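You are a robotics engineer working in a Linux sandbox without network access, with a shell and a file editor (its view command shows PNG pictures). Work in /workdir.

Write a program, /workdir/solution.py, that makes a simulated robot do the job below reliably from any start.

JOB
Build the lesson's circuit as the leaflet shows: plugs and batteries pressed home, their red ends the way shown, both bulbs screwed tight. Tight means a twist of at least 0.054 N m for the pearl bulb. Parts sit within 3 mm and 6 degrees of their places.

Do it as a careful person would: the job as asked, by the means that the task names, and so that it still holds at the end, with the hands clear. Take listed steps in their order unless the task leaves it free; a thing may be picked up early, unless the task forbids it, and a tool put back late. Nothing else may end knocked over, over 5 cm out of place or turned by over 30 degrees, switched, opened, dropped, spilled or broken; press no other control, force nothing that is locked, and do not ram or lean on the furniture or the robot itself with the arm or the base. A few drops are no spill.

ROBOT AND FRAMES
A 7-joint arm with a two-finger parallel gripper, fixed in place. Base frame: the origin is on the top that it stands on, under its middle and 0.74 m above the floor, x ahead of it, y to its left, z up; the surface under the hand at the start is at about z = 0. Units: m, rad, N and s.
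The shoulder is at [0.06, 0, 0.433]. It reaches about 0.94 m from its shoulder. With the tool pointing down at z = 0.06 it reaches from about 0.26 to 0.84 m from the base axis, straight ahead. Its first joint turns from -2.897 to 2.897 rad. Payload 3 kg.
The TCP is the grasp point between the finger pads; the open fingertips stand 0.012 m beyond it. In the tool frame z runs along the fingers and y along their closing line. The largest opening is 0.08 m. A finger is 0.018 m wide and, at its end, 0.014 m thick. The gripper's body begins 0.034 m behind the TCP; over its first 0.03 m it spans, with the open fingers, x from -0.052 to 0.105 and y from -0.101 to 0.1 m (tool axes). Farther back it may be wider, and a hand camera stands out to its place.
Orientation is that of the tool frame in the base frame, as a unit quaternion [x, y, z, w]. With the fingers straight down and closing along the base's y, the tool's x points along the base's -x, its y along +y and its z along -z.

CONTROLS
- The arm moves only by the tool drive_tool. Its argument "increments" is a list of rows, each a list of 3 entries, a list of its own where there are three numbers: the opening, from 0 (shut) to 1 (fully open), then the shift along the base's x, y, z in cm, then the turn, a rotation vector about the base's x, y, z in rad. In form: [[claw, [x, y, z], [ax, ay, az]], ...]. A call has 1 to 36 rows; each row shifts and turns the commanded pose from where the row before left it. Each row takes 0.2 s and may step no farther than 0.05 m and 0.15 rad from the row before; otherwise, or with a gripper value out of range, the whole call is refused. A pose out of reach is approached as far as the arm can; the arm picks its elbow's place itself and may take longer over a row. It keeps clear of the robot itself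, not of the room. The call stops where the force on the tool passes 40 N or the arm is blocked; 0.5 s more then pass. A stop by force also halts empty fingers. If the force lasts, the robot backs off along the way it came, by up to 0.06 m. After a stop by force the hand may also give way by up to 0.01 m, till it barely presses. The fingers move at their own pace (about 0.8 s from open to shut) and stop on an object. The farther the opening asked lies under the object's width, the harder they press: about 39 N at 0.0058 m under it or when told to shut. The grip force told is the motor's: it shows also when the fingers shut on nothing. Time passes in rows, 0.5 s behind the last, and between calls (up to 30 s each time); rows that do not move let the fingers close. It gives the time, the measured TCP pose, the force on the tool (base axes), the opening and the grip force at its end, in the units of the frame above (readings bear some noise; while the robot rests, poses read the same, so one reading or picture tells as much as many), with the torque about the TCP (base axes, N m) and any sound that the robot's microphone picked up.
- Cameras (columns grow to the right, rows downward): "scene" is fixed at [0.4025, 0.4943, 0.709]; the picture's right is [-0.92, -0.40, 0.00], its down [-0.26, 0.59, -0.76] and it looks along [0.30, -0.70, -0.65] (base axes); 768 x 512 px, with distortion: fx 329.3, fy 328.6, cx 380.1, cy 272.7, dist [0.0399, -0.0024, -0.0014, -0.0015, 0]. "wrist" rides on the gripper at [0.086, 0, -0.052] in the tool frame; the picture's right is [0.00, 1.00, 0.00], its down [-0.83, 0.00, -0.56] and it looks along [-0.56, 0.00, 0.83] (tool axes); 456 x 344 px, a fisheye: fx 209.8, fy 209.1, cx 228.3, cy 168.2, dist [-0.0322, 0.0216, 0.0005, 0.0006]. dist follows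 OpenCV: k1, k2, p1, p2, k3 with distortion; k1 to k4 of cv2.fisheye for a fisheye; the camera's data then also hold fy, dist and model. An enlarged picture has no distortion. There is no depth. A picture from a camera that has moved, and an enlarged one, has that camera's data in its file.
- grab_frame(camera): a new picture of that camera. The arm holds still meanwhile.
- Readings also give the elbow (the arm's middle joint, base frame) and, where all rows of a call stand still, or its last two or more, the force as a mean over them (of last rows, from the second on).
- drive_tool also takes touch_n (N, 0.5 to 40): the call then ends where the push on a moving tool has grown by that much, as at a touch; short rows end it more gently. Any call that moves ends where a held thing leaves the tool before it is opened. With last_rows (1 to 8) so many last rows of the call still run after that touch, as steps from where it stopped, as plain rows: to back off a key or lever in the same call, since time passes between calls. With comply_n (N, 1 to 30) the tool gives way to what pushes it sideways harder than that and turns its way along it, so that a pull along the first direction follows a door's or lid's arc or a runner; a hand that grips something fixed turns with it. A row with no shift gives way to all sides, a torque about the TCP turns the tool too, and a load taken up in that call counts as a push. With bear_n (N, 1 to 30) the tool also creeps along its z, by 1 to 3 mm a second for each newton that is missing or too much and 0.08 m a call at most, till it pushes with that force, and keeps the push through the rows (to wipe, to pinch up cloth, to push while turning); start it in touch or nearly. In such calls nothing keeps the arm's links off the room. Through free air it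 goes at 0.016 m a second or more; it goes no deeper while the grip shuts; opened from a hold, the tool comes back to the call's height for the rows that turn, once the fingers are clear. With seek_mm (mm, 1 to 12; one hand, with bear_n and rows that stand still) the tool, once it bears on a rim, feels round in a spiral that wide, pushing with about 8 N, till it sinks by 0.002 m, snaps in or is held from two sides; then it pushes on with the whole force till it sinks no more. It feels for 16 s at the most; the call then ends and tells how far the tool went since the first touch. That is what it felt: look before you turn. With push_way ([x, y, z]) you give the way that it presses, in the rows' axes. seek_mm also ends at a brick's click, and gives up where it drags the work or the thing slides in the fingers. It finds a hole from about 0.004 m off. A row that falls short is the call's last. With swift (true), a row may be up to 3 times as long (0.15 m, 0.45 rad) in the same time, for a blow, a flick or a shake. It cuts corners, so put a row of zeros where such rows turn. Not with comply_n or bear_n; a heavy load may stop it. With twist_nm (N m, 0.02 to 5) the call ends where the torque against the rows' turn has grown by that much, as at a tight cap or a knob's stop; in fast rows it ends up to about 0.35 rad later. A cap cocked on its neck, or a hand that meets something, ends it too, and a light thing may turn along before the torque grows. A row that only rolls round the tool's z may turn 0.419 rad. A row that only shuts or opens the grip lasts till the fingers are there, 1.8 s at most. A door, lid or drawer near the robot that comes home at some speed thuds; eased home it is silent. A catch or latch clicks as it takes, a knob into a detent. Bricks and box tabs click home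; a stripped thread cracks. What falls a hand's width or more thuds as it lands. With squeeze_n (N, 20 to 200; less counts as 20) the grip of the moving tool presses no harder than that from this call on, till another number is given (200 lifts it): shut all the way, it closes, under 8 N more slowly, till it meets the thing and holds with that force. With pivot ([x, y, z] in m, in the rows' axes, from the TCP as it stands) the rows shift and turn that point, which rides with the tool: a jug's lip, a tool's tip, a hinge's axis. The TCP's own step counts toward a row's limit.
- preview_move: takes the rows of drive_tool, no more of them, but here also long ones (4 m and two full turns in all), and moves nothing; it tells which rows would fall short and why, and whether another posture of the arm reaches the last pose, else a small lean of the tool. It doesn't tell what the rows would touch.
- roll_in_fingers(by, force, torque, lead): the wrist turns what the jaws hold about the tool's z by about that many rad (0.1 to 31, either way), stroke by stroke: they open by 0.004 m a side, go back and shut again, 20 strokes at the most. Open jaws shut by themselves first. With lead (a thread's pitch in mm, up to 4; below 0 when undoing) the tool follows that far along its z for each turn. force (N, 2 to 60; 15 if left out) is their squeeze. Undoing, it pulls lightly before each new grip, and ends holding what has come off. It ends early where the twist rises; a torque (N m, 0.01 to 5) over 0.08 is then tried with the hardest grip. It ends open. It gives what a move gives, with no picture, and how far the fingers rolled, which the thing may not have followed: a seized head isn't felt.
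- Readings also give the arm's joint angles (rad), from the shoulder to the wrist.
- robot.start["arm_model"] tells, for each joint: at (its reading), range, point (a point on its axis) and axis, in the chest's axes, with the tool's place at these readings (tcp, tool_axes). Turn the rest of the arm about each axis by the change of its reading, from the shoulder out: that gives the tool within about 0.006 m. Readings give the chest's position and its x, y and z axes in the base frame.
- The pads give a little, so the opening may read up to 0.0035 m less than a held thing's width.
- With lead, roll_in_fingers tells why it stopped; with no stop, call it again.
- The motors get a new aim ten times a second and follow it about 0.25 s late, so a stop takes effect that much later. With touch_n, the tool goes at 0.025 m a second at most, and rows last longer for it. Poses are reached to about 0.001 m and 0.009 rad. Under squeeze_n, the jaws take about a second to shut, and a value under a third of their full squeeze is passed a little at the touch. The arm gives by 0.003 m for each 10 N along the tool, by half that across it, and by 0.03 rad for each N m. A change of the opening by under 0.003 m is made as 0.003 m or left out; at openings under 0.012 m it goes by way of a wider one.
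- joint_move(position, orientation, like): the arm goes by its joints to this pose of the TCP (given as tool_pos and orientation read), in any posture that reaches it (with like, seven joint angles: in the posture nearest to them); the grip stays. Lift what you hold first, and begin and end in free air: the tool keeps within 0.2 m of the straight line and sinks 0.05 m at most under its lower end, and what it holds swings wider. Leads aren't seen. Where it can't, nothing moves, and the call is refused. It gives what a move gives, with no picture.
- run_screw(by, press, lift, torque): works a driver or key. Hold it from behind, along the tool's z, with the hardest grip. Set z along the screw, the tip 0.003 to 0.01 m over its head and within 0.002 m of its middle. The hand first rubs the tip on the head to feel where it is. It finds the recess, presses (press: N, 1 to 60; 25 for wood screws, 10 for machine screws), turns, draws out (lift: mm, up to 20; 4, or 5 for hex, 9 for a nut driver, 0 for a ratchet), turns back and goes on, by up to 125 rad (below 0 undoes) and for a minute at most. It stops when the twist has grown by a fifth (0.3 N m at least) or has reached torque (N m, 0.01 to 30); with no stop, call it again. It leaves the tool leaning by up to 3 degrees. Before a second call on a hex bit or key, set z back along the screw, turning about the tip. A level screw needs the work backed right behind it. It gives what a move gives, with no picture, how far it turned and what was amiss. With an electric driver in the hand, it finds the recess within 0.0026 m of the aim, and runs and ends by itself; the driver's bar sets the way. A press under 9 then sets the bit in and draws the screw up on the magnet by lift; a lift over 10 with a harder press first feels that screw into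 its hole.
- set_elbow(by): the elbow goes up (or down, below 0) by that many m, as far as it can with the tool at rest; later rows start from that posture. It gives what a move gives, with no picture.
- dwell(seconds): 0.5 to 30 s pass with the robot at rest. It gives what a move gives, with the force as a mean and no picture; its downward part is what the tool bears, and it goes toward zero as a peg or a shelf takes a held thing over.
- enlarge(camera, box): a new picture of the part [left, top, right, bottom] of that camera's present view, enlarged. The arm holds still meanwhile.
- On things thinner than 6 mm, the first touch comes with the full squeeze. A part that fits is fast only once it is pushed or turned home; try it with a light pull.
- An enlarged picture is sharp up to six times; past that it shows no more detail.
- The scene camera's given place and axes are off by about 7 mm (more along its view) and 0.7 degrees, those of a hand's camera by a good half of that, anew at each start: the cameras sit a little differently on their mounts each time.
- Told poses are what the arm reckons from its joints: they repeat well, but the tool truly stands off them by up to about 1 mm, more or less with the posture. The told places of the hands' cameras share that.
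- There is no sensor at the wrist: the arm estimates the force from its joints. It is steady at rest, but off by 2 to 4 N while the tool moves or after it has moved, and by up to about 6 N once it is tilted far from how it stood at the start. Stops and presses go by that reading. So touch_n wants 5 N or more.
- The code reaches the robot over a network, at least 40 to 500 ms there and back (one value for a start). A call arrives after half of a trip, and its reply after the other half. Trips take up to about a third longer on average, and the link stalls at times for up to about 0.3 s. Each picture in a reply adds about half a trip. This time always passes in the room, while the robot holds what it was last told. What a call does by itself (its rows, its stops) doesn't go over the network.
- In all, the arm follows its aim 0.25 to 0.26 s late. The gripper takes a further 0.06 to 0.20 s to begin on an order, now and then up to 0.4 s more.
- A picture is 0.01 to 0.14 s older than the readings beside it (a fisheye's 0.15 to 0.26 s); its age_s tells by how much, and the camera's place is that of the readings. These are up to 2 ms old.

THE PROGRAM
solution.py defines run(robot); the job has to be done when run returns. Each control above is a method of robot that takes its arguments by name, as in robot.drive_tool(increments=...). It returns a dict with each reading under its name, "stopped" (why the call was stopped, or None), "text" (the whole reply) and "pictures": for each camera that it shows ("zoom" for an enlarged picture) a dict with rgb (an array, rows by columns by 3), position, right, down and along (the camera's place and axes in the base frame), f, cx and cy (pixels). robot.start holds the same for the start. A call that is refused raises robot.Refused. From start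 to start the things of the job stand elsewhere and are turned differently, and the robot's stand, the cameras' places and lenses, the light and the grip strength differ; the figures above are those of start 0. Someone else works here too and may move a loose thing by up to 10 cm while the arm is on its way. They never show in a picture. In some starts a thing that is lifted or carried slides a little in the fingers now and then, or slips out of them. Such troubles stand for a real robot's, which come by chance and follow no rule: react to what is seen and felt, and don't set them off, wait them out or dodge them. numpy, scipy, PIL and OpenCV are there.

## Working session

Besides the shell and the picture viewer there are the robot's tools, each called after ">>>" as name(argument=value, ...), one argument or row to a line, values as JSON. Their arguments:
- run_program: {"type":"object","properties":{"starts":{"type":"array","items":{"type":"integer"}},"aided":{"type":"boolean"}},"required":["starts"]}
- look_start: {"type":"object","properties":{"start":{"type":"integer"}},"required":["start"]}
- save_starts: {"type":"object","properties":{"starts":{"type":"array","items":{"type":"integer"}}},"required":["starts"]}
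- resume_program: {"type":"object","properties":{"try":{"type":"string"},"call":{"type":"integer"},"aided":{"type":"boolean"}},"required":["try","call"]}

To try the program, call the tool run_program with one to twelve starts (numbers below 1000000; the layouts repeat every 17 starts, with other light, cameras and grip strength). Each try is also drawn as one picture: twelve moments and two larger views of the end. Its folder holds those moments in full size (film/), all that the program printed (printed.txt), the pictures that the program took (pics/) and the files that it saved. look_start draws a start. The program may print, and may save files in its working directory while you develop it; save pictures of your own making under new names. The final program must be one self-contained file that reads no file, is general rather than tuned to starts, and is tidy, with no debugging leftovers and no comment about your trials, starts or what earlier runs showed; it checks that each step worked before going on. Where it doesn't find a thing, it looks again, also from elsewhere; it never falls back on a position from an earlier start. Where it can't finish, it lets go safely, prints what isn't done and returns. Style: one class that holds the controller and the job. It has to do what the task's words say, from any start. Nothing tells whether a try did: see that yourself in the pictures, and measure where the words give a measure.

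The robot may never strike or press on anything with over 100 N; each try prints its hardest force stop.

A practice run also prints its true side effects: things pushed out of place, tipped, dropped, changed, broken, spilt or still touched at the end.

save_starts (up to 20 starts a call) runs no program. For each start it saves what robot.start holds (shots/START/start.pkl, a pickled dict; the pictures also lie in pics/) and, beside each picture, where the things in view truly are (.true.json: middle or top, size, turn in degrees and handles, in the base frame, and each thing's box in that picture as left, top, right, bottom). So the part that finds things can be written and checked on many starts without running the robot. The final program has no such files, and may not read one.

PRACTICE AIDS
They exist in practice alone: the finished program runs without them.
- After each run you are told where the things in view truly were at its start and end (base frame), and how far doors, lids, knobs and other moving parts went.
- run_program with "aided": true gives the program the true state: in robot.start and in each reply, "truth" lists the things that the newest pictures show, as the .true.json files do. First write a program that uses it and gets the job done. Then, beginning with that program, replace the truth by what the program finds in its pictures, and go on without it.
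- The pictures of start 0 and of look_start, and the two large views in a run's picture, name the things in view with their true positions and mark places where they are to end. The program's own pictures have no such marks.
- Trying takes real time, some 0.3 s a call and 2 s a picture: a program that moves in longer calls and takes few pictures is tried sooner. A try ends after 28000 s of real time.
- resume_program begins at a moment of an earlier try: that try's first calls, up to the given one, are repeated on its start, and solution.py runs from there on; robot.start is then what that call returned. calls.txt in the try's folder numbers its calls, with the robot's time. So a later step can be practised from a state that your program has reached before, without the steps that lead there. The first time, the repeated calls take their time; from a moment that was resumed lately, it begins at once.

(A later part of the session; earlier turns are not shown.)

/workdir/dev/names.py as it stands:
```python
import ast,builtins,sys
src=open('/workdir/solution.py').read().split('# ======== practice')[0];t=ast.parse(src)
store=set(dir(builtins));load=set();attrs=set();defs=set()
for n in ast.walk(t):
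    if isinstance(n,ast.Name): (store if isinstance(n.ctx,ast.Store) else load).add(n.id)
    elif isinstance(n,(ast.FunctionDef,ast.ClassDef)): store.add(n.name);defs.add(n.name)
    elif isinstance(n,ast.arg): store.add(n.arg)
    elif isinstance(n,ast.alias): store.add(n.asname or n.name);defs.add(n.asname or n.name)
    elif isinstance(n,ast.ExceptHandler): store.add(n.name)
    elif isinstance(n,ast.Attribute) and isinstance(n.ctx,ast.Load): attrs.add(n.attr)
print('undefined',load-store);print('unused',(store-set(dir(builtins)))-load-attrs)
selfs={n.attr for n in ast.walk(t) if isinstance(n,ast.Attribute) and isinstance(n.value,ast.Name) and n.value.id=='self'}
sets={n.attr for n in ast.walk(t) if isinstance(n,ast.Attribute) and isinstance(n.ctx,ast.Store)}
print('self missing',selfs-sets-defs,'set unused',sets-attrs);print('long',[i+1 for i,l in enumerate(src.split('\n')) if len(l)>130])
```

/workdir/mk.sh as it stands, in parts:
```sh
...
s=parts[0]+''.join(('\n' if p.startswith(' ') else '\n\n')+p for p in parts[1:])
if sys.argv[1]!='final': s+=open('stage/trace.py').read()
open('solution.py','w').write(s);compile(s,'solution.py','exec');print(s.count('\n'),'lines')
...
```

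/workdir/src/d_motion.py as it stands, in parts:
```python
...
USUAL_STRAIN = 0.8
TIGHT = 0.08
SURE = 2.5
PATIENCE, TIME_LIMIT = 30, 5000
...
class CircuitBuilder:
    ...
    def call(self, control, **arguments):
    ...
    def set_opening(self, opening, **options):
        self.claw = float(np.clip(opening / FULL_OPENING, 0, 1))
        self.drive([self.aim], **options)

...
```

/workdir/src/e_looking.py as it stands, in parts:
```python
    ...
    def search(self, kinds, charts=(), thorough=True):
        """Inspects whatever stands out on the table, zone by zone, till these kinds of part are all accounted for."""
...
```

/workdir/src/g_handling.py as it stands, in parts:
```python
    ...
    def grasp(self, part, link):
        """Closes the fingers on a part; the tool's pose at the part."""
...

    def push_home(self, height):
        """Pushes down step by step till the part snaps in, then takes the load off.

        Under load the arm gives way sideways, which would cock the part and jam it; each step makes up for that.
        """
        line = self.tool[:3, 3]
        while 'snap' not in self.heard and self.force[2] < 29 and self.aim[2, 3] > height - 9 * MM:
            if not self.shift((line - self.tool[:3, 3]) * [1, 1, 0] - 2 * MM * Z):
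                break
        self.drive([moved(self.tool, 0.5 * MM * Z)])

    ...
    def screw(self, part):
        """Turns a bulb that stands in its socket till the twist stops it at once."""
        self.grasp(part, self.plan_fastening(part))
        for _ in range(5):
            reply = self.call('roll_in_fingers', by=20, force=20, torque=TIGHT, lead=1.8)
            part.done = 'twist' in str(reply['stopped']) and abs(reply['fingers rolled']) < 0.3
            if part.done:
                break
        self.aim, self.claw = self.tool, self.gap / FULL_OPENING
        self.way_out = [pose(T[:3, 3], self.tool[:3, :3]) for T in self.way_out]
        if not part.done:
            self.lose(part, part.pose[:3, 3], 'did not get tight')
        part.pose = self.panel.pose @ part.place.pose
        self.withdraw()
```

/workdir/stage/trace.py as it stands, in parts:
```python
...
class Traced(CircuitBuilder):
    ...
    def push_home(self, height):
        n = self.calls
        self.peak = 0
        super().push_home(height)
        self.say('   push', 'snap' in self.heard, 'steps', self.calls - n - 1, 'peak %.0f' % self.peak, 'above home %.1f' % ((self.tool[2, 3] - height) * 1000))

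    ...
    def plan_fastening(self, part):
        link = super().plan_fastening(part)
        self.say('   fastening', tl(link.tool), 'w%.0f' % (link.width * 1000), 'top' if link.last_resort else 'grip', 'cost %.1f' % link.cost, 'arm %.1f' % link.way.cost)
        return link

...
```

```bash
cd /workdir; grep -n "^\[\(7[2-5][0-9]\|76[0-3]\) " runs/030_start52/trace.txt | cut -c1-170; sed -n 752,759p runs/030_start52/calls.txt; cat > solution.py <<'E'
def run(robot):
    def show(tag, r):
        t = robot.grab_frame(camera='wrist')['truth']
        print(tag, 'z %.1f' % (r['tool_pos'][2] * 1000), 'F', r['force'], 'gap', r['finger_gap'], r.get('fingers rolled'), r.get('stopped'), r.get('heard'),
              [(x['name'][:6], x['centre'][2], x.get('tilt')) for x in t if ('yellow' in x['name'] or 'bulb' in x['name']) and abs(x['centre'][1] - 0.11) < 0.02])
    show('start', robot.start)
    for k in range(7):
        r = robot.roll_in_fingers(by=3, force=20, torque=0.08, lead=1.8)
        show('roll', r)
    print(r['text'][:600])
E
```

```text
216:[720 1205s] inspect [449.9 120.6] [('bulb', [429.8, -257.4, 8.2], [-0.96, -0.19, 0.19], 5.3)] lead 0.00
217:[720 1205s] PICK bulb w17 ^39 at [ 429.1 -258.6   17.8] arm 0.5 
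218:[728 1224s]    confirm agree 0.77 n 93 moved [ 0.5  0.6  0.  -0.3  0.3 -4.6]
219:[730 1228s]    lower left 0.4 F [ 0.4 -1.   0.1]
220:[734 1233s]    held agree 0.57 gap 14.8 change [ 0.3 -0.  -0.   0.8 -2.3  0.6]
221:[734 1233s] PUT entry v39 at [363.2 101.6  74. ] arm 0.6
222:[741 1245s]    held agree 0.66 gap 14.8 change [ 0.4  0.4  0.3 -2.4  0.1  1.9]
223:[742 1245s]    board agree 0.73 n 159 moved [-0.   0.9 -0.1 -0.1  0.2 -0.3]
224:[744 1248s]       drive_tool z 75.0 F [-0.2 -4.6  0.3] gap 14.8 stopped in row 3: the force on the tool changed by as much as was aske []   
225:[744 1248s]    lower left 0.6 F [-0.2 -4.6  0.3]
226:[746 1250s] SCREW
227:[746 1250s]    fastening ^0 w17 top cost 0.9 arm 0.7
228:[752 1259s]    confirm agree 0.86 n 62 moved [ 0.  -0.   0.5  0.5  1.  -1.3]
229:[754 1262s]    lower left -0.3 F [-0.1 -0.7 -0.9]
230:[756 1337s]       roll_in_fingers z 71.9 F [-0.1 -1.1  0.4] gap 24.7 the twist at the wrist rose to the torque asked for []   15.865
231:[757 1349s]       roll_in_fingers z 71.7 F [-0.9 -1.1 -0.4] gap 24.7 the twist at the wrist rose to the torque asked for []   0.035
232:[758 1350s] PICK battery w14 v0 at [410.1 -97.1  37.5] arm 0.3 
233:[763 1357s]    confirm agree 0.62 n 72 moved [ 0.  -0.2 -0.   1.4 -0.1  0.9]
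752 1259.1 s enlarge
753 1260.5 s drive_tool
754 1262.5 s drive_tool
755 1264.3 s drive_tool
756 1337.2 s roll_in_fingers
757 1348.9 s roll_in_fingers
758 1350.5 s drive_tool
759 1352.5 s drive_tool
```

>>> resume_program(
  try="030_start52",
  call=755,
  aided=true,
)

```text
start 52: the program ran to its end; ended at 1396 s after 15 calls; force stops 0; side effects: none; picture: runs/032_start52/film.png
truly, at the start (base frame, m): circuit panel middle [0.334, 0.199, 0.021], turned -93.0 degrees; push switch plug middle [0.35, 0.444, 0.029], turned -90.0 degrees; fuse plug middle [0.444, 0.606, 0.011], turned 143.0 degrees; link plug middle [0.202, 0.643, 0.011], turned -74.0 degrees; white lamp plug middle [0.348, -0.049, 0.03], turned -91.0 degrees; yellow lamp plug middle [0.221, -0.048, 0.03], turned -91.0 degrees; resistor plug middle [0.314, 0.635, 0.011], turned 23.0 degrees; diode plug middle [0.286, 0.444, 0.03], turned -90.0 degrees; link plug middle [0.35, 0.536, 0.025], turned -90.0 degrees; resistor plug middle [0.413, 0.444, 0.025], turned -90.0 degrees; buzzer plug middle [0.284, -0.049, 0.028], turned -91.0 degrees; link plug middle [0.413, 0.536, 0.025], turned -90.0 degrees; pearl bulb middle [0.284, -0.234, 0.007], turned -84.0 degrees; pearl bulb middle [0.381, -0.223, 0.007], turned 166.0 degrees; battery middle [0.347, -0.141, 0.029], turned -91.0 degrees; battery middle [0.411, -0.096, 0.029], turned -91.0 degrees
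truly, at the end (base frame, m): circuit panel middle [0.334, 0.199, 0.021], turned -93.0 degrees; push switch plug middle [0.427, 0.303, 0.033], turned -93.0 degrees; fuse plug middle [0.415, 0.087, 0.029], turned 87.0 degrees; link plug middle [0.243, 0.116, 0.029], turned -93.0 degrees; white lamp plug middle [0.363, 0.197, 0.035], turned 87.0 degrees; yellow lamp plug middle [0.359, 0.11, 0.034], turned -93.0 degrees; resistor plug middle [0.252, 0.292, 0.029], turned 87.0 degrees; diode plug middle [0.305, 0.201, 0.034], turned -93.0 degrees; link plug middle [0.368, 0.286, 0.029], turned -93.0 degrees; resistor plug middle [0.31, 0.289, 0.029], turned -93.0 degrees; buzzer plug middle [0.247, 0.204, 0.032], turned -93.0 degrees; link plug middle [0.301, 0.113, 0.029], turned -93.0 degrees; pearl bulb middle [0.363, 0.197, 0.062], turned 99.0 degrees; pearl bulb middle [0.359, 0.11, 0.062], turned 52.0 degrees; battery middle [0.347, -0.141, 0.029], turned -91.0 degrees; battery middle [0.411, -0.096, 0.029], turned -91.0 degrees
start z 75.2 F [0.5, -0.2, 0.1] gap 0.0148 None None None [('yellow', 0.034, 0), ('pearl ', 0.066, 1)]
roll z 73.9 F [0.4, -1.1, -0.1] gap 0.0251 3.002 None None [('yellow', 0.034, 0), ('pearl ', 0.065, 0)]
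roll z 73.5 F [0.4, -0.5, 0.0] gap 0.0251 3.002 None None [('yellow', 0.034, 1), ('pearl ', 0.065, 1)]
roll z 72.8 F [-0.7, -1.4, 0.1] gap 0.0251 3.002 None None [('yellow', 0.034, 1), ('pearl ', 0.064, 1)]
roll z 71.5 F [-1.0, -0.6, -0.8] gap 0.0251 3.002 None None [('yellow', 0.034, 0), ('pearl ', 0.063, 0)]
roll z 71.2 F [-0.1, -0.7, -0.2] gap 0.0251 3.002 None None [('yellow', 0.034, 0), ('pearl ', 0.062, 0)]
roll z 70.9 F [0.3, -1.0, -1.2] gap 0.0247 0.209 the twist at the wrist rose to the torque asked for None [('yellow', 0.034, 0), ('pearl ', 0.062, 0)]
roll z 70.7 F [0.6, -2.0, -0.8] gap 0.0247 0.035 the twist at the wrist rose to the torque asked for None [('yellow', 0.034, 1), ('pearl ', 0.062, 1)]
clock: 1395.8
tool_pos: [0.3593, 0.109, 0.0707]
orientation: [0.827, 0.562, 0.002, -0.001]
force: [0.6, -2.0, -0.8]
mean force: [0.48, -2.04, -0.95]
ft_torque: [0.32, 0.15, 0.16]
finger_gap: 0.0247
finger_force: 0.0
joint angles: [0.496, 0.548, 0.115, 2.585, 1.721, -0.058, 0.82]
elbow: [0.262, 0.12, 0.6601]
chest position: [0.0, -0.0001, 0.433]
chest axes: [[1.0, 0.0, 0.0], [0.0, 1.0, 0.0], [0.0, 0.0, 1.0]]
fingers rolled: 0.035
strokes: 2
stopped: the twist at the wrist rose to the torque asked for
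```

```bash
cd /workdir/runs; python - <<'E'
import glob,re,pickle,numpy as np
for f in sorted(glob.glob('030_*/trace.txt')+glob.glob('029_*/trace.txt')):
    L=open(f).read().split('\n'); out=[]
    for i,ln in enumerate(L):
        if ln.endswith('SCREW'):
            r=[x for x in L[i:i+9] if 'roll_in' in x]; c=[x for x in L[i:i+4] if 'confirm' in x]
            if r: out.append('z%s/%s r%s+%s Fz%s'%(r[0].split(' z ')[1].split()[0],r[-1].split(' z ')[1].split()[0],r[0].split()[-1][:5],r[-1].split()[-1][:4] if len(r)==2 else len(r), re.search(r'F \[(.*?)\]',r[0]).group(1).split()[2]))
    st={}
    for ln in L:
        m=re.search(r'standing (.*) \(array\(\[(.*?)\]',ln)
        if m: st.setdefault(m.group(1),[]).append(float(m.group(2).split(',')[2]))
    if 'white lamp' in st:
        base=np.median(sum((st[k] for k in ('link','resistor','diode','buzzer')),[]))
        print(f[:11],out,'W%.1f Y%.1f'%(st['white lamp'][-1]-base,st['yellow lamp'][-1]-base),'bulbs',np.round(np.array(st['bulb'][-2:])-base,1))
E
```

```text
029_start31 ['z70.9/70.7 r15.28+0.03 Fz-0.3', 'z70.7/70.6 r15.34+0.03 Fz1.7'] W0.2 Y0.4 bulbs [0.9 1.1]
029_start32 ['z70.9/70.8 r14.95+0.03 Fz1.4', 'z72.6/72.4 r15.18+0.03 Fz0.5'] W1.3 Y0.5 bulbs [1.6 1.4]
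029_start33 ['z71.7/71.5 r15.51+0.03 Fz0.3', 'z70.7/70.5 r14.81+0.03 Fz-0.1'] W1.2 Y0.8 bulbs [1.5 1.1]
029_start35 ['z70.2/70.0 r15.16+0.03 Fz0.3', 'z72.6/72.4 r15.34+0.03 Fz-0.3'] W0.6 Y0.4 bulbs [1.4 2.2]
029_start36 ['z70.2/70.1 r15.67+0.03 Fz-1.', 'z70.5/70.3 r15.35+0.03 Fz-1.'] W0.6 Y0.1 bulbs [0.7 1. ]
029_start38 ['z71.9/71.7 r15.13+0.03 Fz0.6', 'z70.0/70.1 r14.99+0.03 Fz0.9', 'z72.3/72.3 r0.035+1 Fz2.2', 'z72.4/72.4 r0.035+1 Fz3.3'] W0.5 Y1.6 bulbs [1.4 2.3]
029_start39 ['z71.5/71.3 r15.34+0.03 Fz0.3', 'z70.2/70.0 r15.37+0.03 Fz0.3'] W0.4 Y-0.4 bulbs [0.8 1. ]
029_start40 ['z69.5/69.3 r15.35+0.03 Fz0.4', 'z70.4/70.3 r15.21+0.03 Fz-0.7'] W0.4 Y0.1 bulbs [1.  0.6]
029_start42 ['z70.3/70.1 r15.34+0.03 Fz-1.', 'z70.5/70.3 r15.35+0.03 Fz-0.2'] W0.5 Y0.5 bulbs [0.8 0.7]
029_start45 ['z69.9/69.7 r15.34+0.03 Fz-2.8', 'z71.4/71.2 r15.53+0.03 Fz-1.'] W0.4 Y0.2 bulbs [1.  0.6]
029_start47 ['z70.4/70.2 r15.44+0.03 Fz-0.6', 'z71.3/71.2 r15.37+0.03 Fz-2.5'] W-0.2 Y0.3 bulbs [0.4 0.6]
030_start34 ['z71.6/71.4 r15.34+0.03 Fz-0.1', 'z70.5/70.4 r15.46+0.03 Fz-0.1'] W0.4 Y0.0 bulbs [0.8 0.7]
030_start37 ['z71.5/71.3 r15.18+0.03 Fz-0.6', 'z69.6/69.5 r14.87+0.03 Fz1.5'] W1.4 Y0.3 bulbs [1.6 0.8]
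030_start41 ['z70.6/70.4 r15.18+0.03 Fz-0.3', 'z72.8/72.6 r15.28+0.03 Fz-0.7'] W0.1 Y0.1 bulbs [0.6 0.9]
030_start43 ['z73.0/72.7 r15.01+0.03 Fz-0.2', 'z71.3/71.1 r14.85+0.03 Fz0.2'] W0.5 Y1.1 bulbs [0.9 1.8]
030_start46 ['z71.5/71.2 r15.16+0.03 Fz0.5', 'z69.7/69.6 r15.13+0.03 Fz-0.3'] W0.2 Y-0.2 bulbs [0.6 0.2]
030_start49 ['z70.5/70.3 r15.34+0.03 Fz-0.9', 'z71.3/71.1 r15.42+0.03 Fz0.3'] W1.2 Y0.1 bulbs [1.5 0.8]
030_start50 ['z69.6/69.4 r14.99+0.03 Fz-0.9', 'z70.0/69.9 r15.18+0.03 Fz0.1'] W0.8 Y0.2 bulbs [1.  0.7]
030_start52 ['z71.9/71.8 r15.16+0.03 Fz-0.1', 'z71.9/71.7 r15.86+0.03 Fz0.4'] W1.3 Y1.7 bulbs [1.6 2.5]
030_start55 ['z71.4/71.4 r15.46+0.03 Fz0.', 'z70.7/70.6 r15.20+0.03 Fz-0.3'] W2.1 Y-0.1 bulbs [2.6 0.8]
030_start59 ['z71.1/70.9 r14.99+0.03 Fz-1.1', 'z71.3/71.2 r15.34+0.03 Fz0.1'] W0.6 Y1.1 bulbs [1.  1.6]
030_start61 ['z70.8/70.7 r15.30+0.03 Fz1.7', 'z73.1/72.9 r14.97+0.03 Fz1.8'] W0.3 Y1.2 bulbs [1.1 1.6]
```

```bash
cd /workdir; cat > solution.py <<'E'
def run(robot):
    def show(tag, r):
        t = robot.grab_frame(camera='wrist')['truth']
        print(tag, 'z %.1f' % (r['tool_pos'][2] * 1000), 'F', r['force'], r.get('fingers rolled'), r.get('strokes'), str(r.get('stopped'))[:12], r.get('heard'),
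              [(x['name'][:6], x['centre'][2], x.get('tilt')) for x in t if ('yellow' in x['name'] or 'bulb' in x['name']) and abs(x['centre'][1] - 0.11) < 0.02])
    show('roll', robot.roll_in_fingers(by=13, force=20, torque=0.08, lead=1.8))
    for k in range(6):
        show('roll', robot.roll_in_fingers(by=20, force=20, torque=0.08, lead=1.8))
E
```

```text
(no output)
```

>>> resume_program(
  try="030_start52",
  call=755,
  aided=true,
)

```text
start 52: the program ran to its end; ended at 1399 s after 14 calls; force stops 0; side effects: none; picture: runs/033_start52/film.png
truly, at the start (base frame, m): circuit panel middle [0.334, 0.199, 0.021], turned -93.0 degrees; push switch plug middle [0.35, 0.444, 0.029], turned -90.0 degrees; fuse plug middle [0.444, 0.606, 0.011], turned 143.0 degrees; link plug middle [0.202, 0.643, 0.011], turned -74.0 degrees; white lamp plug middle [0.348, -0.049, 0.03], turned -91.0 degrees; yellow lamp plug middle [0.221, -0.048, 0.03], turned -91.0 degrees; resistor plug middle [0.314, 0.635, 0.011], turned 23.0 degrees; diode plug middle [0.286, 0.444, 0.03], turned -90.0 degrees; link plug middle [0.35, 0.536, 0.025], turned -90.0 degrees; resistor plug middle [0.413, 0.444, 0.025], turned -90.0 degrees; buzzer plug middle [0.284, -0.049, 0.028], turned -91.0 degrees; link plug middle [0.413, 0.536, 0.025], turned -90.0 degrees; pearl bulb middle [0.284, -0.234, 0.007], turned -84.0 degrees; pearl bulb middle [0.381, -0.223, 0.007], turned 166.0 degrees; battery middle [0.347, -0.141, 0.029], turned -91.0 degrees; battery middle [0.411, -0.096, 0.029], turned -91.0 degrees
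truly, at the end (base frame, m): circuit panel middle [0.334, 0.199, 0.021], turned -93.0 degrees; push switch plug middle [0.427, 0.303, 0.033], turned -93.0 degrees; fuse plug middle [0.415, 0.087, 0.029], turned 87.0 degrees; link plug middle [0.243, 0.116, 0.029], turned -93.0 degrees; white lamp plug middle [0.363, 0.197, 0.035], turned 87.0 degrees; yellow lamp plug middle [0.359, 0.11, 0.034], turned -93.0 degrees; resistor plug middle [0.252, 0.292, 0.029], turned 87.0 degrees; diode plug middle [0.305, 0.201, 0.034], turned -93.0 degrees; link plug middle [0.368, 0.286, 0.029], turned -93.0 degrees; resistor plug middle [0.31, 0.289, 0.029], turned -93.0 degrees; buzzer plug middle [0.247, 0.204, 0.032], turned -93.0 degrees; link plug middle [0.301, 0.113, 0.029], turned -93.0 degrees; pearl bulb middle [0.363, 0.197, 0.062], turned 99.0 degrees; pearl bulb middle [0.358, 0.11, 0.062], turned 52.0 degrees; battery middle [0.347, -0.141, 0.029], turned -91.0 degrees; battery middle [0.411, -0.096, 0.029], turned -91.0 degrees
roll z 72.1 F [-0.6, -0.2, -0.7] 13.003 6 None None [('yellow', 0.035, 0), ('pearl ', 0.063, 0)]
roll z 71.7 F [0.9, -0.6, 0.0] 2.496 4 the twist at None [('yellow', 0.035, 0), ('pearl ', 0.062, 0)]
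roll z 71.4 F [0.3, -0.5, -0.6] 0.035 2 the twist at None [('yellow', 0.035, 0), ('pearl ', 0.062, 0)]
roll z 71.2 F [-0.4, -1.0, -0.8] 0.035 2 the twist at None [('yellow', 0.035, 0), ('pearl ', 0.062, 0)]
roll z 71.1 F [0.4, -1.4, -0.2] 0.035 2 the twist at None [('yellow', 0.035, 0), ('pearl ', 0.062, 0)]
roll z 70.9 F [-0.5, -0.8, 0.1] 0.035 2 the twist at None [('yellow', 0.034, 0), ('pearl ', 0.062, 0)]
roll z 71.0 F [-0.6, -1.9, -0.6] 0.035 2 the twist at None [('yellow', 0.034, 0), ('pearl ', 0.062, 0)]
```

```bash
cd /workdir; cat > solution.py <<'E'
def run(robot):
    def show(tag, r):
        t = robot.grab_frame(camera='wrist')['truth']
        print(tag, 'z %.1f' % (r['tool_pos'][2] * 1000), 'F', r['force'], r['finger_gap'], r.get('fingers rolled'), r.get('strokes'), str(r.get('stopped'))[:12], r.get('heard'),
              [(x['name'][:6], x['centre'][2], x.get('tilt')) for x in t if ('yellow' in x['name'] or 'bulb' in x['name']) and abs(x['centre'][1] - 0.11) < 0.02])
    r = robot.roll_in_fingers(by=20, force=20, torque=0.08, lead=1.8)
    r = robot.roll_in_fingers(by=20, force=20, torque=0.08, lead=1.8)
    show('roll', r)
    show('shut', robot.drive_tool(increments=[[0, [0, 0, 0], [0, 0, 0]]], squeeze_n=25))
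    for k in range(4):
        show('push', robot.drive_tool(increments=[[0, [0, 0, -0.1], [0, 0, 0]]]))
    show('open', robot.drive_tool(increments=[[0.31, [0, 0, 0], [0, 0, 0]]]))
    show('up', robot.drive_tool(increments=[[0.31, [0, 0, 0.3], [0, 0, 0]]]))
    show('roll', robot.roll_in_fingers(by=20, force=20, torque=0.08, lead=1.8))
E
```

```text
(no output)
```

>>> resume_program(
  try="030_start52",
  call=755,
  aided=true,
)

```text
start 52: the program ran to its end; ended at 1366 s after 19 calls; force stops 0; side effects: none; picture: runs/034_start52/film.png
truly, at the start (base frame, m): circuit panel middle [0.334, 0.199, 0.021], turned -93.0 degrees; push switch plug middle [0.35, 0.444, 0.029], turned -90.0 degrees; fuse plug middle [0.444, 0.606, 0.011], turned 143.0 degrees; link plug middle [0.202, 0.643, 0.011], turned -74.0 degrees; white lamp plug middle [0.348, -0.049, 0.03], turned -91.0 degrees; yellow lamp plug middle [0.221, -0.048, 0.03], turned -91.0 degrees; resistor plug middle [0.314, 0.635, 0.011], turned 23.0 degrees; diode plug middle [0.286, 0.444, 0.03], turned -90.0 degrees; link plug middle [0.35, 0.536, 0.025], turned -90.0 degrees; resistor plug middle [0.413, 0.444, 0.025], turned -90.0 degrees; buzzer plug middle [0.284, -0.049, 0.028], turned -91.0 degrees; link plug middle [0.413, 0.536, 0.025], turned -90.0 degrees; pearl bulb middle [0.284, -0.234, 0.007], turned -84.0 degrees; pearl bulb middle [0.381, -0.223, 0.007], turned 166.0 degrees; battery middle [0.347, -0.141, 0.029], turned -91.0 degrees; battery middle [0.411, -0.096, 0.029], turned -91.0 degrees
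truly, at the end (base frame, m): circuit panel middle [0.334, 0.199, 0.021], turned -93.0 degrees; push switch plug middle [0.427, 0.303, 0.033], turned -93.0 degrees; fuse plug middle [0.415, 0.087, 0.029], turned 87.0 degrees; link plug middle [0.243, 0.116, 0.029], turned -93.0 degrees; white lamp plug middle [0.363, 0.197, 0.035], turned 87.0 degrees; yellow lamp plug middle [0.359, 0.11, 0.034], turned -93.0 degrees; resistor plug middle [0.252, 0.292, 0.029], turned 87.0 degrees; diode plug middle [0.305, 0.201, 0.034], turned -93.0 degrees; link plug middle [0.368, 0.286, 0.029], turned -93.0 degrees; resistor plug middle [0.31, 0.289, 0.029], turned -93.0 degrees; buzzer plug middle [0.247, 0.204, 0.032], turned -93.0 degrees; link plug middle [0.301, 0.113, 0.029], turned -93.0 degrees; pearl bulb middle [0.363, 0.197, 0.062], turned 99.0 degrees; pearl bulb middle [0.358, 0.11, 0.062], turned 52.0 degrees; battery middle [0.347, -0.141, 0.029], turned -91.0 degrees; battery middle [0.411, -0.096, 0.029], turned -91.0 degrees
roll z 71.2 F [0.3, -1.9, -1.0] 0.0251 0.035 2 the twist at None [('yellow', 0.035, 0), ('pearl ', 0.062, 0)]
shut z 71.2 F [0.2, -1.8, -1.0] 0.0148 None None None None [('yellow', 0.035, 0), ('pearl ', 0.062, 0)]
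push z 71.2 F [0.1, -1.6, 1.4] 0.0148 None None None None [('yellow', 0.035, 0), ('pearl ', 0.062, 0)]
push z 71.1 F [-0.2, -1.8, 5.1] 0.0148 None None None None [('yellow', 0.035, 0), ('pearl ', 0.062, 0)]
push z 70.9 F [-0.9, -2.3, 8.8] 0.0148 None None None None [('yellow', 0.035, 0), ('pearl ', 0.062, 0)]
push z 70.5 F [0.2, -2.6, 9.6] 0.0148 None None None None [('yellow', 0.034, 1), ('pearl ', 0.062, 0)]
open z 70.4 F [0.5, -1.7, -0.8] 0.0251 None None None None [('yellow', 0.034, 0), ('pearl ', 0.062, 0)]
up z 70.5 F [0.6, -1.5, -1.0] 0.0251 None None None None [('yellow', 0.034, 0), ('pearl ', 0.062, 0)]
roll z 70.5 F [0.3, -0.1, -0.3] 0.0251 0.035 2 the twist at None [('yellow', 0.034, 0), ('pearl ', 0.062, 0)]
```

```bash
cd /workdir; python - <<'E'
def sub(f,a,b,n=1):
    s=open(f).read(); assert s.count(a)==n,(f,a,s.count(a)); open(f,'w').write(s.replace(a,b))
f='src/g_handling.py'
sub(f,'''    def push_home(self, height):
        """Pushes down step by step till the part snaps in, then takes the load off.
''','''    def push_home(self, height, hardest=29):
        """Pushes down step by step till the part has snapped in and bears firmly, then takes the load off.
''')
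sub(f,"while 'snap' not in self.heard and self.force[2] < 29 and self.aim","while self.force[2] < (FIRM if 'snap' in self.heard else hardest) and self.aim")
sub(f,'''        """Turns a bulb that stands in its socket till the twist stops it at once."""
        self.grasp(part, self.plan_fastening(part))
        for _ in range(5):
            reply = self.call('roll_in_fingers', by=20, force=20, torque=TIGHT, lead=1.8)
            part.done = 'twist' in str(reply['stopped']) and abs(reply['fingers rolled']) < 0.3
            if part.done:
                break
        self.aim, self.claw = self.tool, self.gap / FULL_OPENING
''','''        """Turns a bulb that stands in its socket till the twist stops it at once.

        The turning may work its lamp plug up a little, so that is pushed back before the twist is tried again.
        """
        self.grasp(part, self.plan_fastening(part))
        self.heard = ''
        for again in range(5):
            if again:
                self.set_opening(0, squeeze_n=BULB.squeeze)
                self.push_home(self.tool[2, 3], 12)
            reply = self.call('roll_in_fingers', by=20, force=20, torque=TIGHT, lead=1.8)
            self.aim, self.claw = self.tool, self.gap / FULL_OPENING
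            part.done = again > 0 and 'twist' in str(reply['stopped']) and abs(reply['fingers rolled']) < 0.3
            if part.done:
                break
''')
sub('src/d_motion.py','TIGHT = 0.08\n','TIGHT = 0.08  # The twist that a bulb is turned to, in N m.\nFIRM = 16  # The push that beds a part that has snapped in, in N.\n')
sub('stage/trace.py','''    def push_home(self, height):''','''    def push_home(self, height, *a):''')
sub('stage/trace.py','super().push_home(height)','super().push_home(height, *a)')
E
./mk.sh final; cd dev; python names.py; cd ..; ./mk.sh
```

```text
1971 lines
undefined set()
unused {None, 'run', '__init__', '_'}
self missing set() set unused set()
long []
2138 lines
```

>>> run_program(
  starts=[69,72,67,53,56,57],
)

```text
start 69: the program ran to its end; ended at 1535 s after 821 calls; force stops 0; side effects: none; picture: runs/035_start69/film.png
truly, at the start (base frame, m): circuit panel middle [0.334, 0.199, 0.021], turned -93.0 degrees; push switch plug middle [0.35, 0.444, 0.029], turned -90.0 degrees; fuse plug middle [0.445, 0.606, 0.011], turned 143.0 degrees; link plug middle [0.202, 0.643, 0.011], turned -74.0 degrees; white lamp plug middle [0.348, -0.049, 0.03], turned -91.0 degrees; yellow lamp plug middle [0.221, -0.048, 0.03], turned -91.0 degrees; resistor plug middle [0.314, 0.635, 0.011], turned 23.0 degrees; diode plug middle [0.286, 0.444, 0.03], turned -90.0 degrees; link plug middle [0.35, 0.536, 0.025], turned -90.0 degrees; resistor plug middle [0.413, 0.444, 0.025], turned -90.0 degrees; buzzer plug middle [0.284, -0.049, 0.028], turned -91.0 degrees; link plug middle [0.413, 0.536, 0.025], turned -90.0 degrees; pearl bulb middle [0.283, -0.234, 0.007], turned -84.0 degrees; pearl bulb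 middle [0.381, -0.224, 0.007], turned 166.0 degrees; battery middle [0.347, -0.141, 0.029], turned -91.0 degrees; battery middle [0.411, -0.096, 0.029], turned -91.0 degrees
truly, at the end (base frame, m): circuit panel middle [0.334, 0.199, 0.021], turned -93.0 degrees; push switch plug middle [0.427, 0.302, 0.033], turned -93.0 degrees; fuse plug middle [0.416, 0.086, 0.029], turned -93.0 degrees; link plug middle [0.243, 0.115, 0.029], turned -93.0 degrees; white lamp plug middle [0.363, 0.198, 0.034], turned 87.0 degrees; yellow lamp plug middle [0.359, 0.109, 0.034], turned -93.0 degrees; resistor plug middle [0.252, 0.292, 0.029], turned -93.0 degrees; diode plug middle [0.305, 0.201, 0.034], turned -93.0 degrees; link plug middle [0.368, 0.285, 0.029], turned 87.0 degrees; resistor plug middle [0.31, 0.289, 0.029], turned -93.0 degrees; buzzer plug middle [0.247, 0.203, 0.032], turned -93.0 degrees; link plug middle [0.301, 0.113, 0.029], turned -93.0 degrees; pearl bulb middle [0.363, 0.198, 0.061], turned -165.0 degrees; pearl bulb middle [0.359, 0.109, 0.061], turned 65.0 degrees; battery middle [0.42, 0.16, 0.038], turned -94.0 degrees; battery middle [0.423, 0.228, 0.038], turned -93.0 degrees
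END calls 821 pics 132 clock 1535 cpu 204 open 0

start 72: the program ran to its end; ended at 1554 s after 872 calls; force stops 0; side effects: none; picture: runs/035_start72/film.png
truly, at the start (base frame, m): circuit panel middle [0.32, 0.098, 0.021], turned -91.0 degrees; push switch plug middle [0.349, 0.336, 0.029], turned -92.0 degrees; fuse plug middle [0.294, 0.529, 0.011], turned -170.0 degrees; link plug middle [0.548, 0.517, 0.011], turned 92.0 degrees; white lamp plug middle [0.399, -0.334, 0.011], turned -167.0 degrees; yellow lamp plug middle [0.223, -0.144, 0.03], turned -90.0 degrees; resistor plug middle [0.213, 0.524, 0.011], turned 153.0 degrees; diode plug middle [0.285, 0.338, 0.03], turned -92.0 degrees; link plug middle [0.352, 0.428, 0.025], turned -92.0 degrees; resistor plug middle [0.412, 0.335, 0.025], turned -92.0 degrees; buzzer plug middle [0.286, -0.144, 0.028], turned -90.0 degrees; link plug middle [0.452, 0.532, 0.011], turned 25.0 degrees; pearl bulb middle [0.162, -0.334, 0.007], turned 163.0 degrees; pearl bulb middle [0.262, -0.329, 0.007], turned -146.0 degrees; battery middle [0.35, -0.236, 0.029], turned -90.0 degrees; battery middle [0.413, -0.19, 0.029], turned -90.0 degrees
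truly, at the end (base frame, m): circuit panel middle [0.32, 0.098, 0.021], turned -91.0 degrees; push switch plug middle [0.409, 0.204, 0.033], turned 89.0 degrees; fuse plug middle [0.405, -0.012, 0.029], turned -91.0 degrees; link plug middle [0.231, 0.012, 0.029], turned -91.0 degrees; white lamp plug middle [0.349, 0.097, 0.034], turned -91.0 degrees; yellow lamp plug middle [0.347, 0.009, 0.034], turned 89.0 degrees; resistor plug middle [0.235, 0.187, 0.029], turned -91.0 degrees; diode plug middle [0.291, 0.098, 0.034], turned -91.0 degrees; link plug middle [0.351, 0.185, 0.029], turned -91.0 degrees; resistor plug middle [0.293, 0.187, 0.029], turned 89.0 degrees; buzzer plug middle [0.233, 0.1, 0.032], turned -91.0 degrees; link plug middle [0.289, 0.01, 0.029], turned -91.0 degrees; pearl bulb middle [0.347, 0.009, 0.061], turned 79.0 degrees; pearl bulb middle [0.349, 0.097, 0.061], turned 51.0 degrees; battery middle [0.407, 0.062, 0.037], turned -91.0 degrees; battery middle [0.408, 0.13, 0.037], turned -91.0 degrees
END calls 872 pics 143 clock 1554 cpu 224 open 0

start 67: the program ran to its end; ended at 1645 s after 895 calls; force stops 0; side effects: none; picture: runs/035_start67/film.png
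truly, at the start (base frame, m): circuit panel middle [0.338, 0.292, 0.021], turned -92.0 degrees; push switch plug middle [0.343, 0.541, 0.029], turned -89.0 degrees; fuse plug middle [0.493, 0.601, 0.011], turned 104.0 degrees; link plug middle [0.285, 0.718, 0.011], turned 162.0 degrees; white lamp plug middle [0.35, 0.056, 0.03], turned -90.0 degrees; yellow lamp plug middle [0.223, 0.056, 0.03], turned -90.0 degrees; resistor plug middle [0.214, 0.708, 0.011], turned -8.0 degrees; diode plug middle [0.279, 0.54, 0.03], turned -89.0 degrees; link plug middle [0.423, 0.728, 0.011], turned -177.0 degrees; resistor plug middle [0.406, 0.542, 0.025], turned -89.0 degrees; buzzer plug middle [0.328, -0.135, 0.011], turned 31.0 degrees; link plug middle [0.405, 0.634, 0.025], turned -89.0 degrees; pearl bulb middle [0.219, -0.14, 0.007], turned 58.0 degrees; pearl bulb middle [0.286, -0.036, 0.027], turned 180.0 degrees; battery middle [0.35, -0.036, 0.029], turned -90.0 degrees; battery middle [0.413, 0.01, 0.029], turned -90.0 degrees
truly, at the end (base frame, m): circuit panel middle [0.337, 0.292, 0.021], turned -91.0 degrees; push switch plug middle [0.427, 0.398, 0.033], turned -91.0 degrees; fuse plug middle [0.421, 0.182, 0.029], turned 89.0 degrees; link plug middle [0.306, 0.205, 0.029], turned 89.0 degrees; white lamp plug middle [0.366, 0.291, 0.034], turned 89.0 degrees; yellow lamp plug middle [0.364, 0.203, 0.034], turned 89.0 degrees; resistor plug middle [0.252, 0.382, 0.029], turned 89.0 degrees; diode plug middle [0.308, 0.293, 0.034], turned -91.0 degrees; link plug middle [0.248, 0.206, 0.029], turned -91.0 degrees; resistor plug middle [0.31, 0.381, 0.029], turned -91.0 degrees; buzzer plug middle [0.25, 0.294, 0.032], turned -91.0 degrees; link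 plug middle [0.368, 0.379, 0.029], turned 89.0 degrees; pearl bulb middle [0.364, 0.203, 0.061], turned 92.0 degrees; pearl bulb middle [0.366, 0.291, 0.061], turned 35.0 degrees; battery middle [0.423, 0.256, 0.037], turned -92.0 degrees; battery middle [0.425, 0.324, 0.037], turned -91.0 degrees
END calls 895 pics 151 clock 1645 cpu 209 open 0

start 53: the program ran to its end; ended at 1806 s after 915 calls; force stops 1, the hardest at 64 N; side effects: none; picture: runs/035_start53/film.png
truly, at the start (base frame, m): circuit panel middle [0.293, 0.258, 0.021], turned -91.0 degrees; push switch plug middle [0.3, 0.494, 0.029], turned -90.0 degrees; fuse plug middle [0.236, 0.586, 0.025], turned -90.0 degrees; link plug middle [0.193, 0.69, 0.011], turned -22.0 degrees; white lamp plug middle [0.148, -0.164, 0.011], turned 147.0 degrees; yellow lamp plug middle [0.173, 0.006, 0.03], turned -90.0 degrees; resistor plug middle [0.074, 0.577, 0.011], turned -55.0 degrees; diode plug middle [0.236, 0.494, 0.03], turned -90.0 degrees; link plug middle [0.294, 0.68, 0.011], turned -52.0 degrees; resistor plug middle [0.379, 0.68, 0.011], turned 24.0 degrees; buzzer plug middle [0.236, 0.006, 0.028], turned -90.0 degrees; link plug middle [0.363, 0.586, 0.025], turned -90.0 degrees; battery middle [0.3, -0.086, 0.029], turned -90.0 degrees; battery middle [0.363, -0.04, 0.029], turned -90.0 degrees; plug board middle [0.268, 0.54, 0.011], turned -90.0 degrees; circuit leaflet middle [0.531, 0.252, 0.133], turned -91.0 degrees
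truly, at the end (base frame, m): circuit panel middle [0.293, 0.258, 0.021], turned -91.0 degrees; push switch plug middle [0.382, 0.364, 0.033], turned -91.0 degrees; fuse plug middle [0.379, 0.149, 0.029], turned -91.0 degrees; link plug middle [0.263, 0.171, 0.029], turned -91.0 degrees; white lamp plug middle [0.322, 0.258, 0.034], turned 89.0 degrees; yellow lamp plug middle [0.321, 0.17, 0.034], turned 89.0 degrees; resistor plug middle [0.266, 0.347, 0.029], turned 89.0 degrees; diode plug middle [0.264, 0.259, 0.034], turned -91.0 degrees; link plug middle [0.205, 0.172, 0.029], turned -91.0 degrees; resistor plug middle [0.208, 0.348, 0.029], turned 89.0 degrees; buzzer plug middle [0.206, 0.259, 0.032], turned -91.0 degrees; link plug middle [0.324, 0.346, 0.029], turned -91.0 degrees; pearl bulb middle [0.321, 0.17, 0.062], turned 96.0 degrees; pearl bulb middle [0.322, 0.258, 0.061], turned 123.0 degrees; battery middle [0.38, 0.223, 0.037], turned -91.0 degrees; battery middle [0.381, 0.291, 0.037], turned -91.0 degrees
END calls 915 pics 142 clock 1806 cpu 320 open 0

start 56: the program ran to its end; ended at 1548 s after 884 calls; force stops 0; side effects: none; picture: runs/035_start56/film.png
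truly, at the start (base frame, m): circuit panel middle [0.306, -0.18, 0.021], turned -136.0 degrees; push switch plug middle [0.491, -0.004, 0.029], turned -135.0 degrees; fuse plug middle [0.479, 0.22, 0.011], turned 170.0 degrees; link plug middle [0.401, 0.086, 0.025], turned -135.0 degrees; white lamp plug middle [0.146, -0.349, 0.03], turned -135.0 degrees; yellow lamp plug middle [0.056, -0.26, 0.03], turned -135.0 degrees; resistor plug middle [0.578, 0.183, 0.011], turned -22.0 degrees; diode plug middle [0.445, 0.041, 0.03], turned -135.0 degrees; link plug middle [0.617, 0.115, 0.011], turned 128.0 degrees; resistor plug middle [0.688, 0.053, 0.011], turned -56.0 degrees; buzzer plug middle [-0.061, -0.412, 0.011], turned 40.0 degrees; link plug middle [0.6, 0.016, 0.025], turned -135.0 degrees; pearl bulb middle [-0.009, -0.325, 0.027], turned 135.0 degrees; battery middle [0.081, -0.414, 0.029], turned -135.0 degrees; battery middle [0.158, -0.426, 0.029], turned -135.0 degrees; circuit leaflet middle [0.483, -0.341, 0.133], turned -135.0 degrees
truly, at the end (base frame, m): circuit panel middle [0.306, -0.181, 0.021], turned -136.0 degrees; push switch plug middle [0.444, -0.167, 0.033], turned -136.0 degrees; fuse plug middle [0.289, -0.318, 0.029], turned 44.0 degrees; link plug middle [0.389, -0.14, 0.029], turned -136.0 degrees; white lamp plug middle [0.326, -0.201, 0.034], turned -136.0 degrees; yellow lamp plug middle [0.263, -0.263, 0.034], turned -136.0 degrees; resistor plug middle [0.308, -0.057, 0.029], turned 44.0 degrees; diode plug middle [0.286, -0.16, 0.034], turned -136.0 degrees; link plug middle [0.182, -0.18, 0.029], turned 44.0 degrees; resistor plug middle [0.349, -0.098, 0.029], turned 44.0 degrees; buzzer plug middle [0.245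, -0.118, 0.032], turned -136.0 degrees; link plug middle [0.223, -0.221, 0.029], turned 44.0 degrees; pearl bulb middle [0.326, -0.201, 0.061], turned 162.0 degrees; pearl bulb middle [0.263, -0.263, 0.062], turned 170.0 degrees; battery middle [0.391, -0.219, 0.037], turned -136.0 degrees; battery middle [0.342, -0.267, 0.037], turned -137.0 degrees
Trying again: the resistor was not caught.
END calls 884 pics 149 clock 1547 cpu 238 open 0

start 57: the program ran to its end; ended at 1956 s after 987 calls; force stops 0; side effects: none; picture: runs/035_start57/film.png
truly, at the start (base frame, m): circuit panel middle [0.275, 0.299, 0.021], turned -87.0 degrees; push switch plug middle [0.35, 0.544, 0.029], turned -90.0 degrees; fuse plug middle [0.267, 0.732, 0.011], turned -95.0 degrees; link plug middle [0.223, 0.544, 0.025], turned -90.0 degrees; white lamp plug middle [0.34, 0.047, 0.03], turned -94.0 degrees; yellow lamp plug middle [0.214, 0.057, 0.03], turned -94.0 degrees; resistor plug middle [0.441, 0.691, 0.024], turned -6.0 degrees; diode plug middle [0.286, 0.544, 0.03], turned -90.0 degrees; link plug middle [0.358, 0.741, 0.011], turned 65.0 degrees; resistor plug middle [0.413, 0.544, 0.025], turned -90.0 degrees; buzzer plug middle [0.268, -0.128, 0.011], turned 84.0 degrees; link plug middle [0.183, 0.735, 0.011], turned 1.0 degrees; pearl bulb middle [0.298, -0.111, 0.007], turned -126.0 degrees; pearl bulb middle [0.22, -0.102, 0.007], turned -66.0 degrees; battery middle [0.334, -0.044, 0.029], turned -94.0 degrees; battery middle [0.4, -0.003, 0.029], turned -94.0 degrees
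truly, at the end (base frame, m): circuit panel middle [0.275, 0.299, 0.021], turned -87.0 degrees; push switch plug middle [0.357, 0.411, 0.033], turned 93.0 degrees; fuse plug middle [0.367, 0.195, 0.029], turned -87.0 degrees; link plug middle [0.3, 0.388, 0.029], turned 93.0 degrees; white lamp plug middle [0.304, 0.3, 0.034], turned 93.0 degrees; yellow lamp plug middle [0.308, 0.212, 0.034], turned -87.0 degrees; resistor plug middle [0.184, 0.383, 0.029], turned 93.0 degrees; diode plug middle [0.246, 0.298, 0.034], turned -87.0 degrees; link plug middle [0.192, 0.207, 0.029], turned -87.0 degrees; resistor plug middle [0.242, 0.385, 0.029], turned 93.0 degrees; buzzer plug middle [0.188, 0.295, 0.032], turned -87.0 degrees; link plug middle [0.25, 0.21, 0.029], turned 93.0 degrees; pearl bulb middle [0.304, 0.3, 0.061], turned -123.0 degrees; pearl bulb middle [0.308, 0.212, 0.061], turned 108.0 degrees; battery middle [0.364, 0.269, 0.037], turned -87.0 degrees; battery middle [0.36, 0.337, 0.037], turned -87.0 degrees
Trying again: the resistor is not where it was.
END calls 987 pics 160 clock 1955 cpu 273 open 0
```

```bash
cd /workdir; cat mk.sh; ls; ./mk.sh final; wc solution.py; (cd dev && python names.py); grep -n "open(\|pickle\|save\|imwrite\|truth\|trace" solution.py | head
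```

```text
#!/bin/bash
cd /workdir
python - "$1" <<'P'
import os,sys
parts=[open('src/'+f).read().rstrip('\n')+'\n' for f in sorted(os.listdir('src')) if f.endswith('.py')]
s=parts[0]+''.join(('\n' if p.startswith(' ') else '\n\n')+p for p in parts[1:])
if sys.argv[1]!='final': s+=open('stage/trace.py').read()
open('solution.py','w').write(s);compile(s,'solution.py','exec');print(s.count('\n'),'lines')
P
dev
lay.py
mk.sh
pics
runs
shots
solution.py
src
src_017
src_024
src_027
src_029
stage
start0
1971 lines
  1971  13264 106938 solution.py
undefined set()
unused {None, '__init__', 'run', '_'}
self missing set() set unused set()
long []
```

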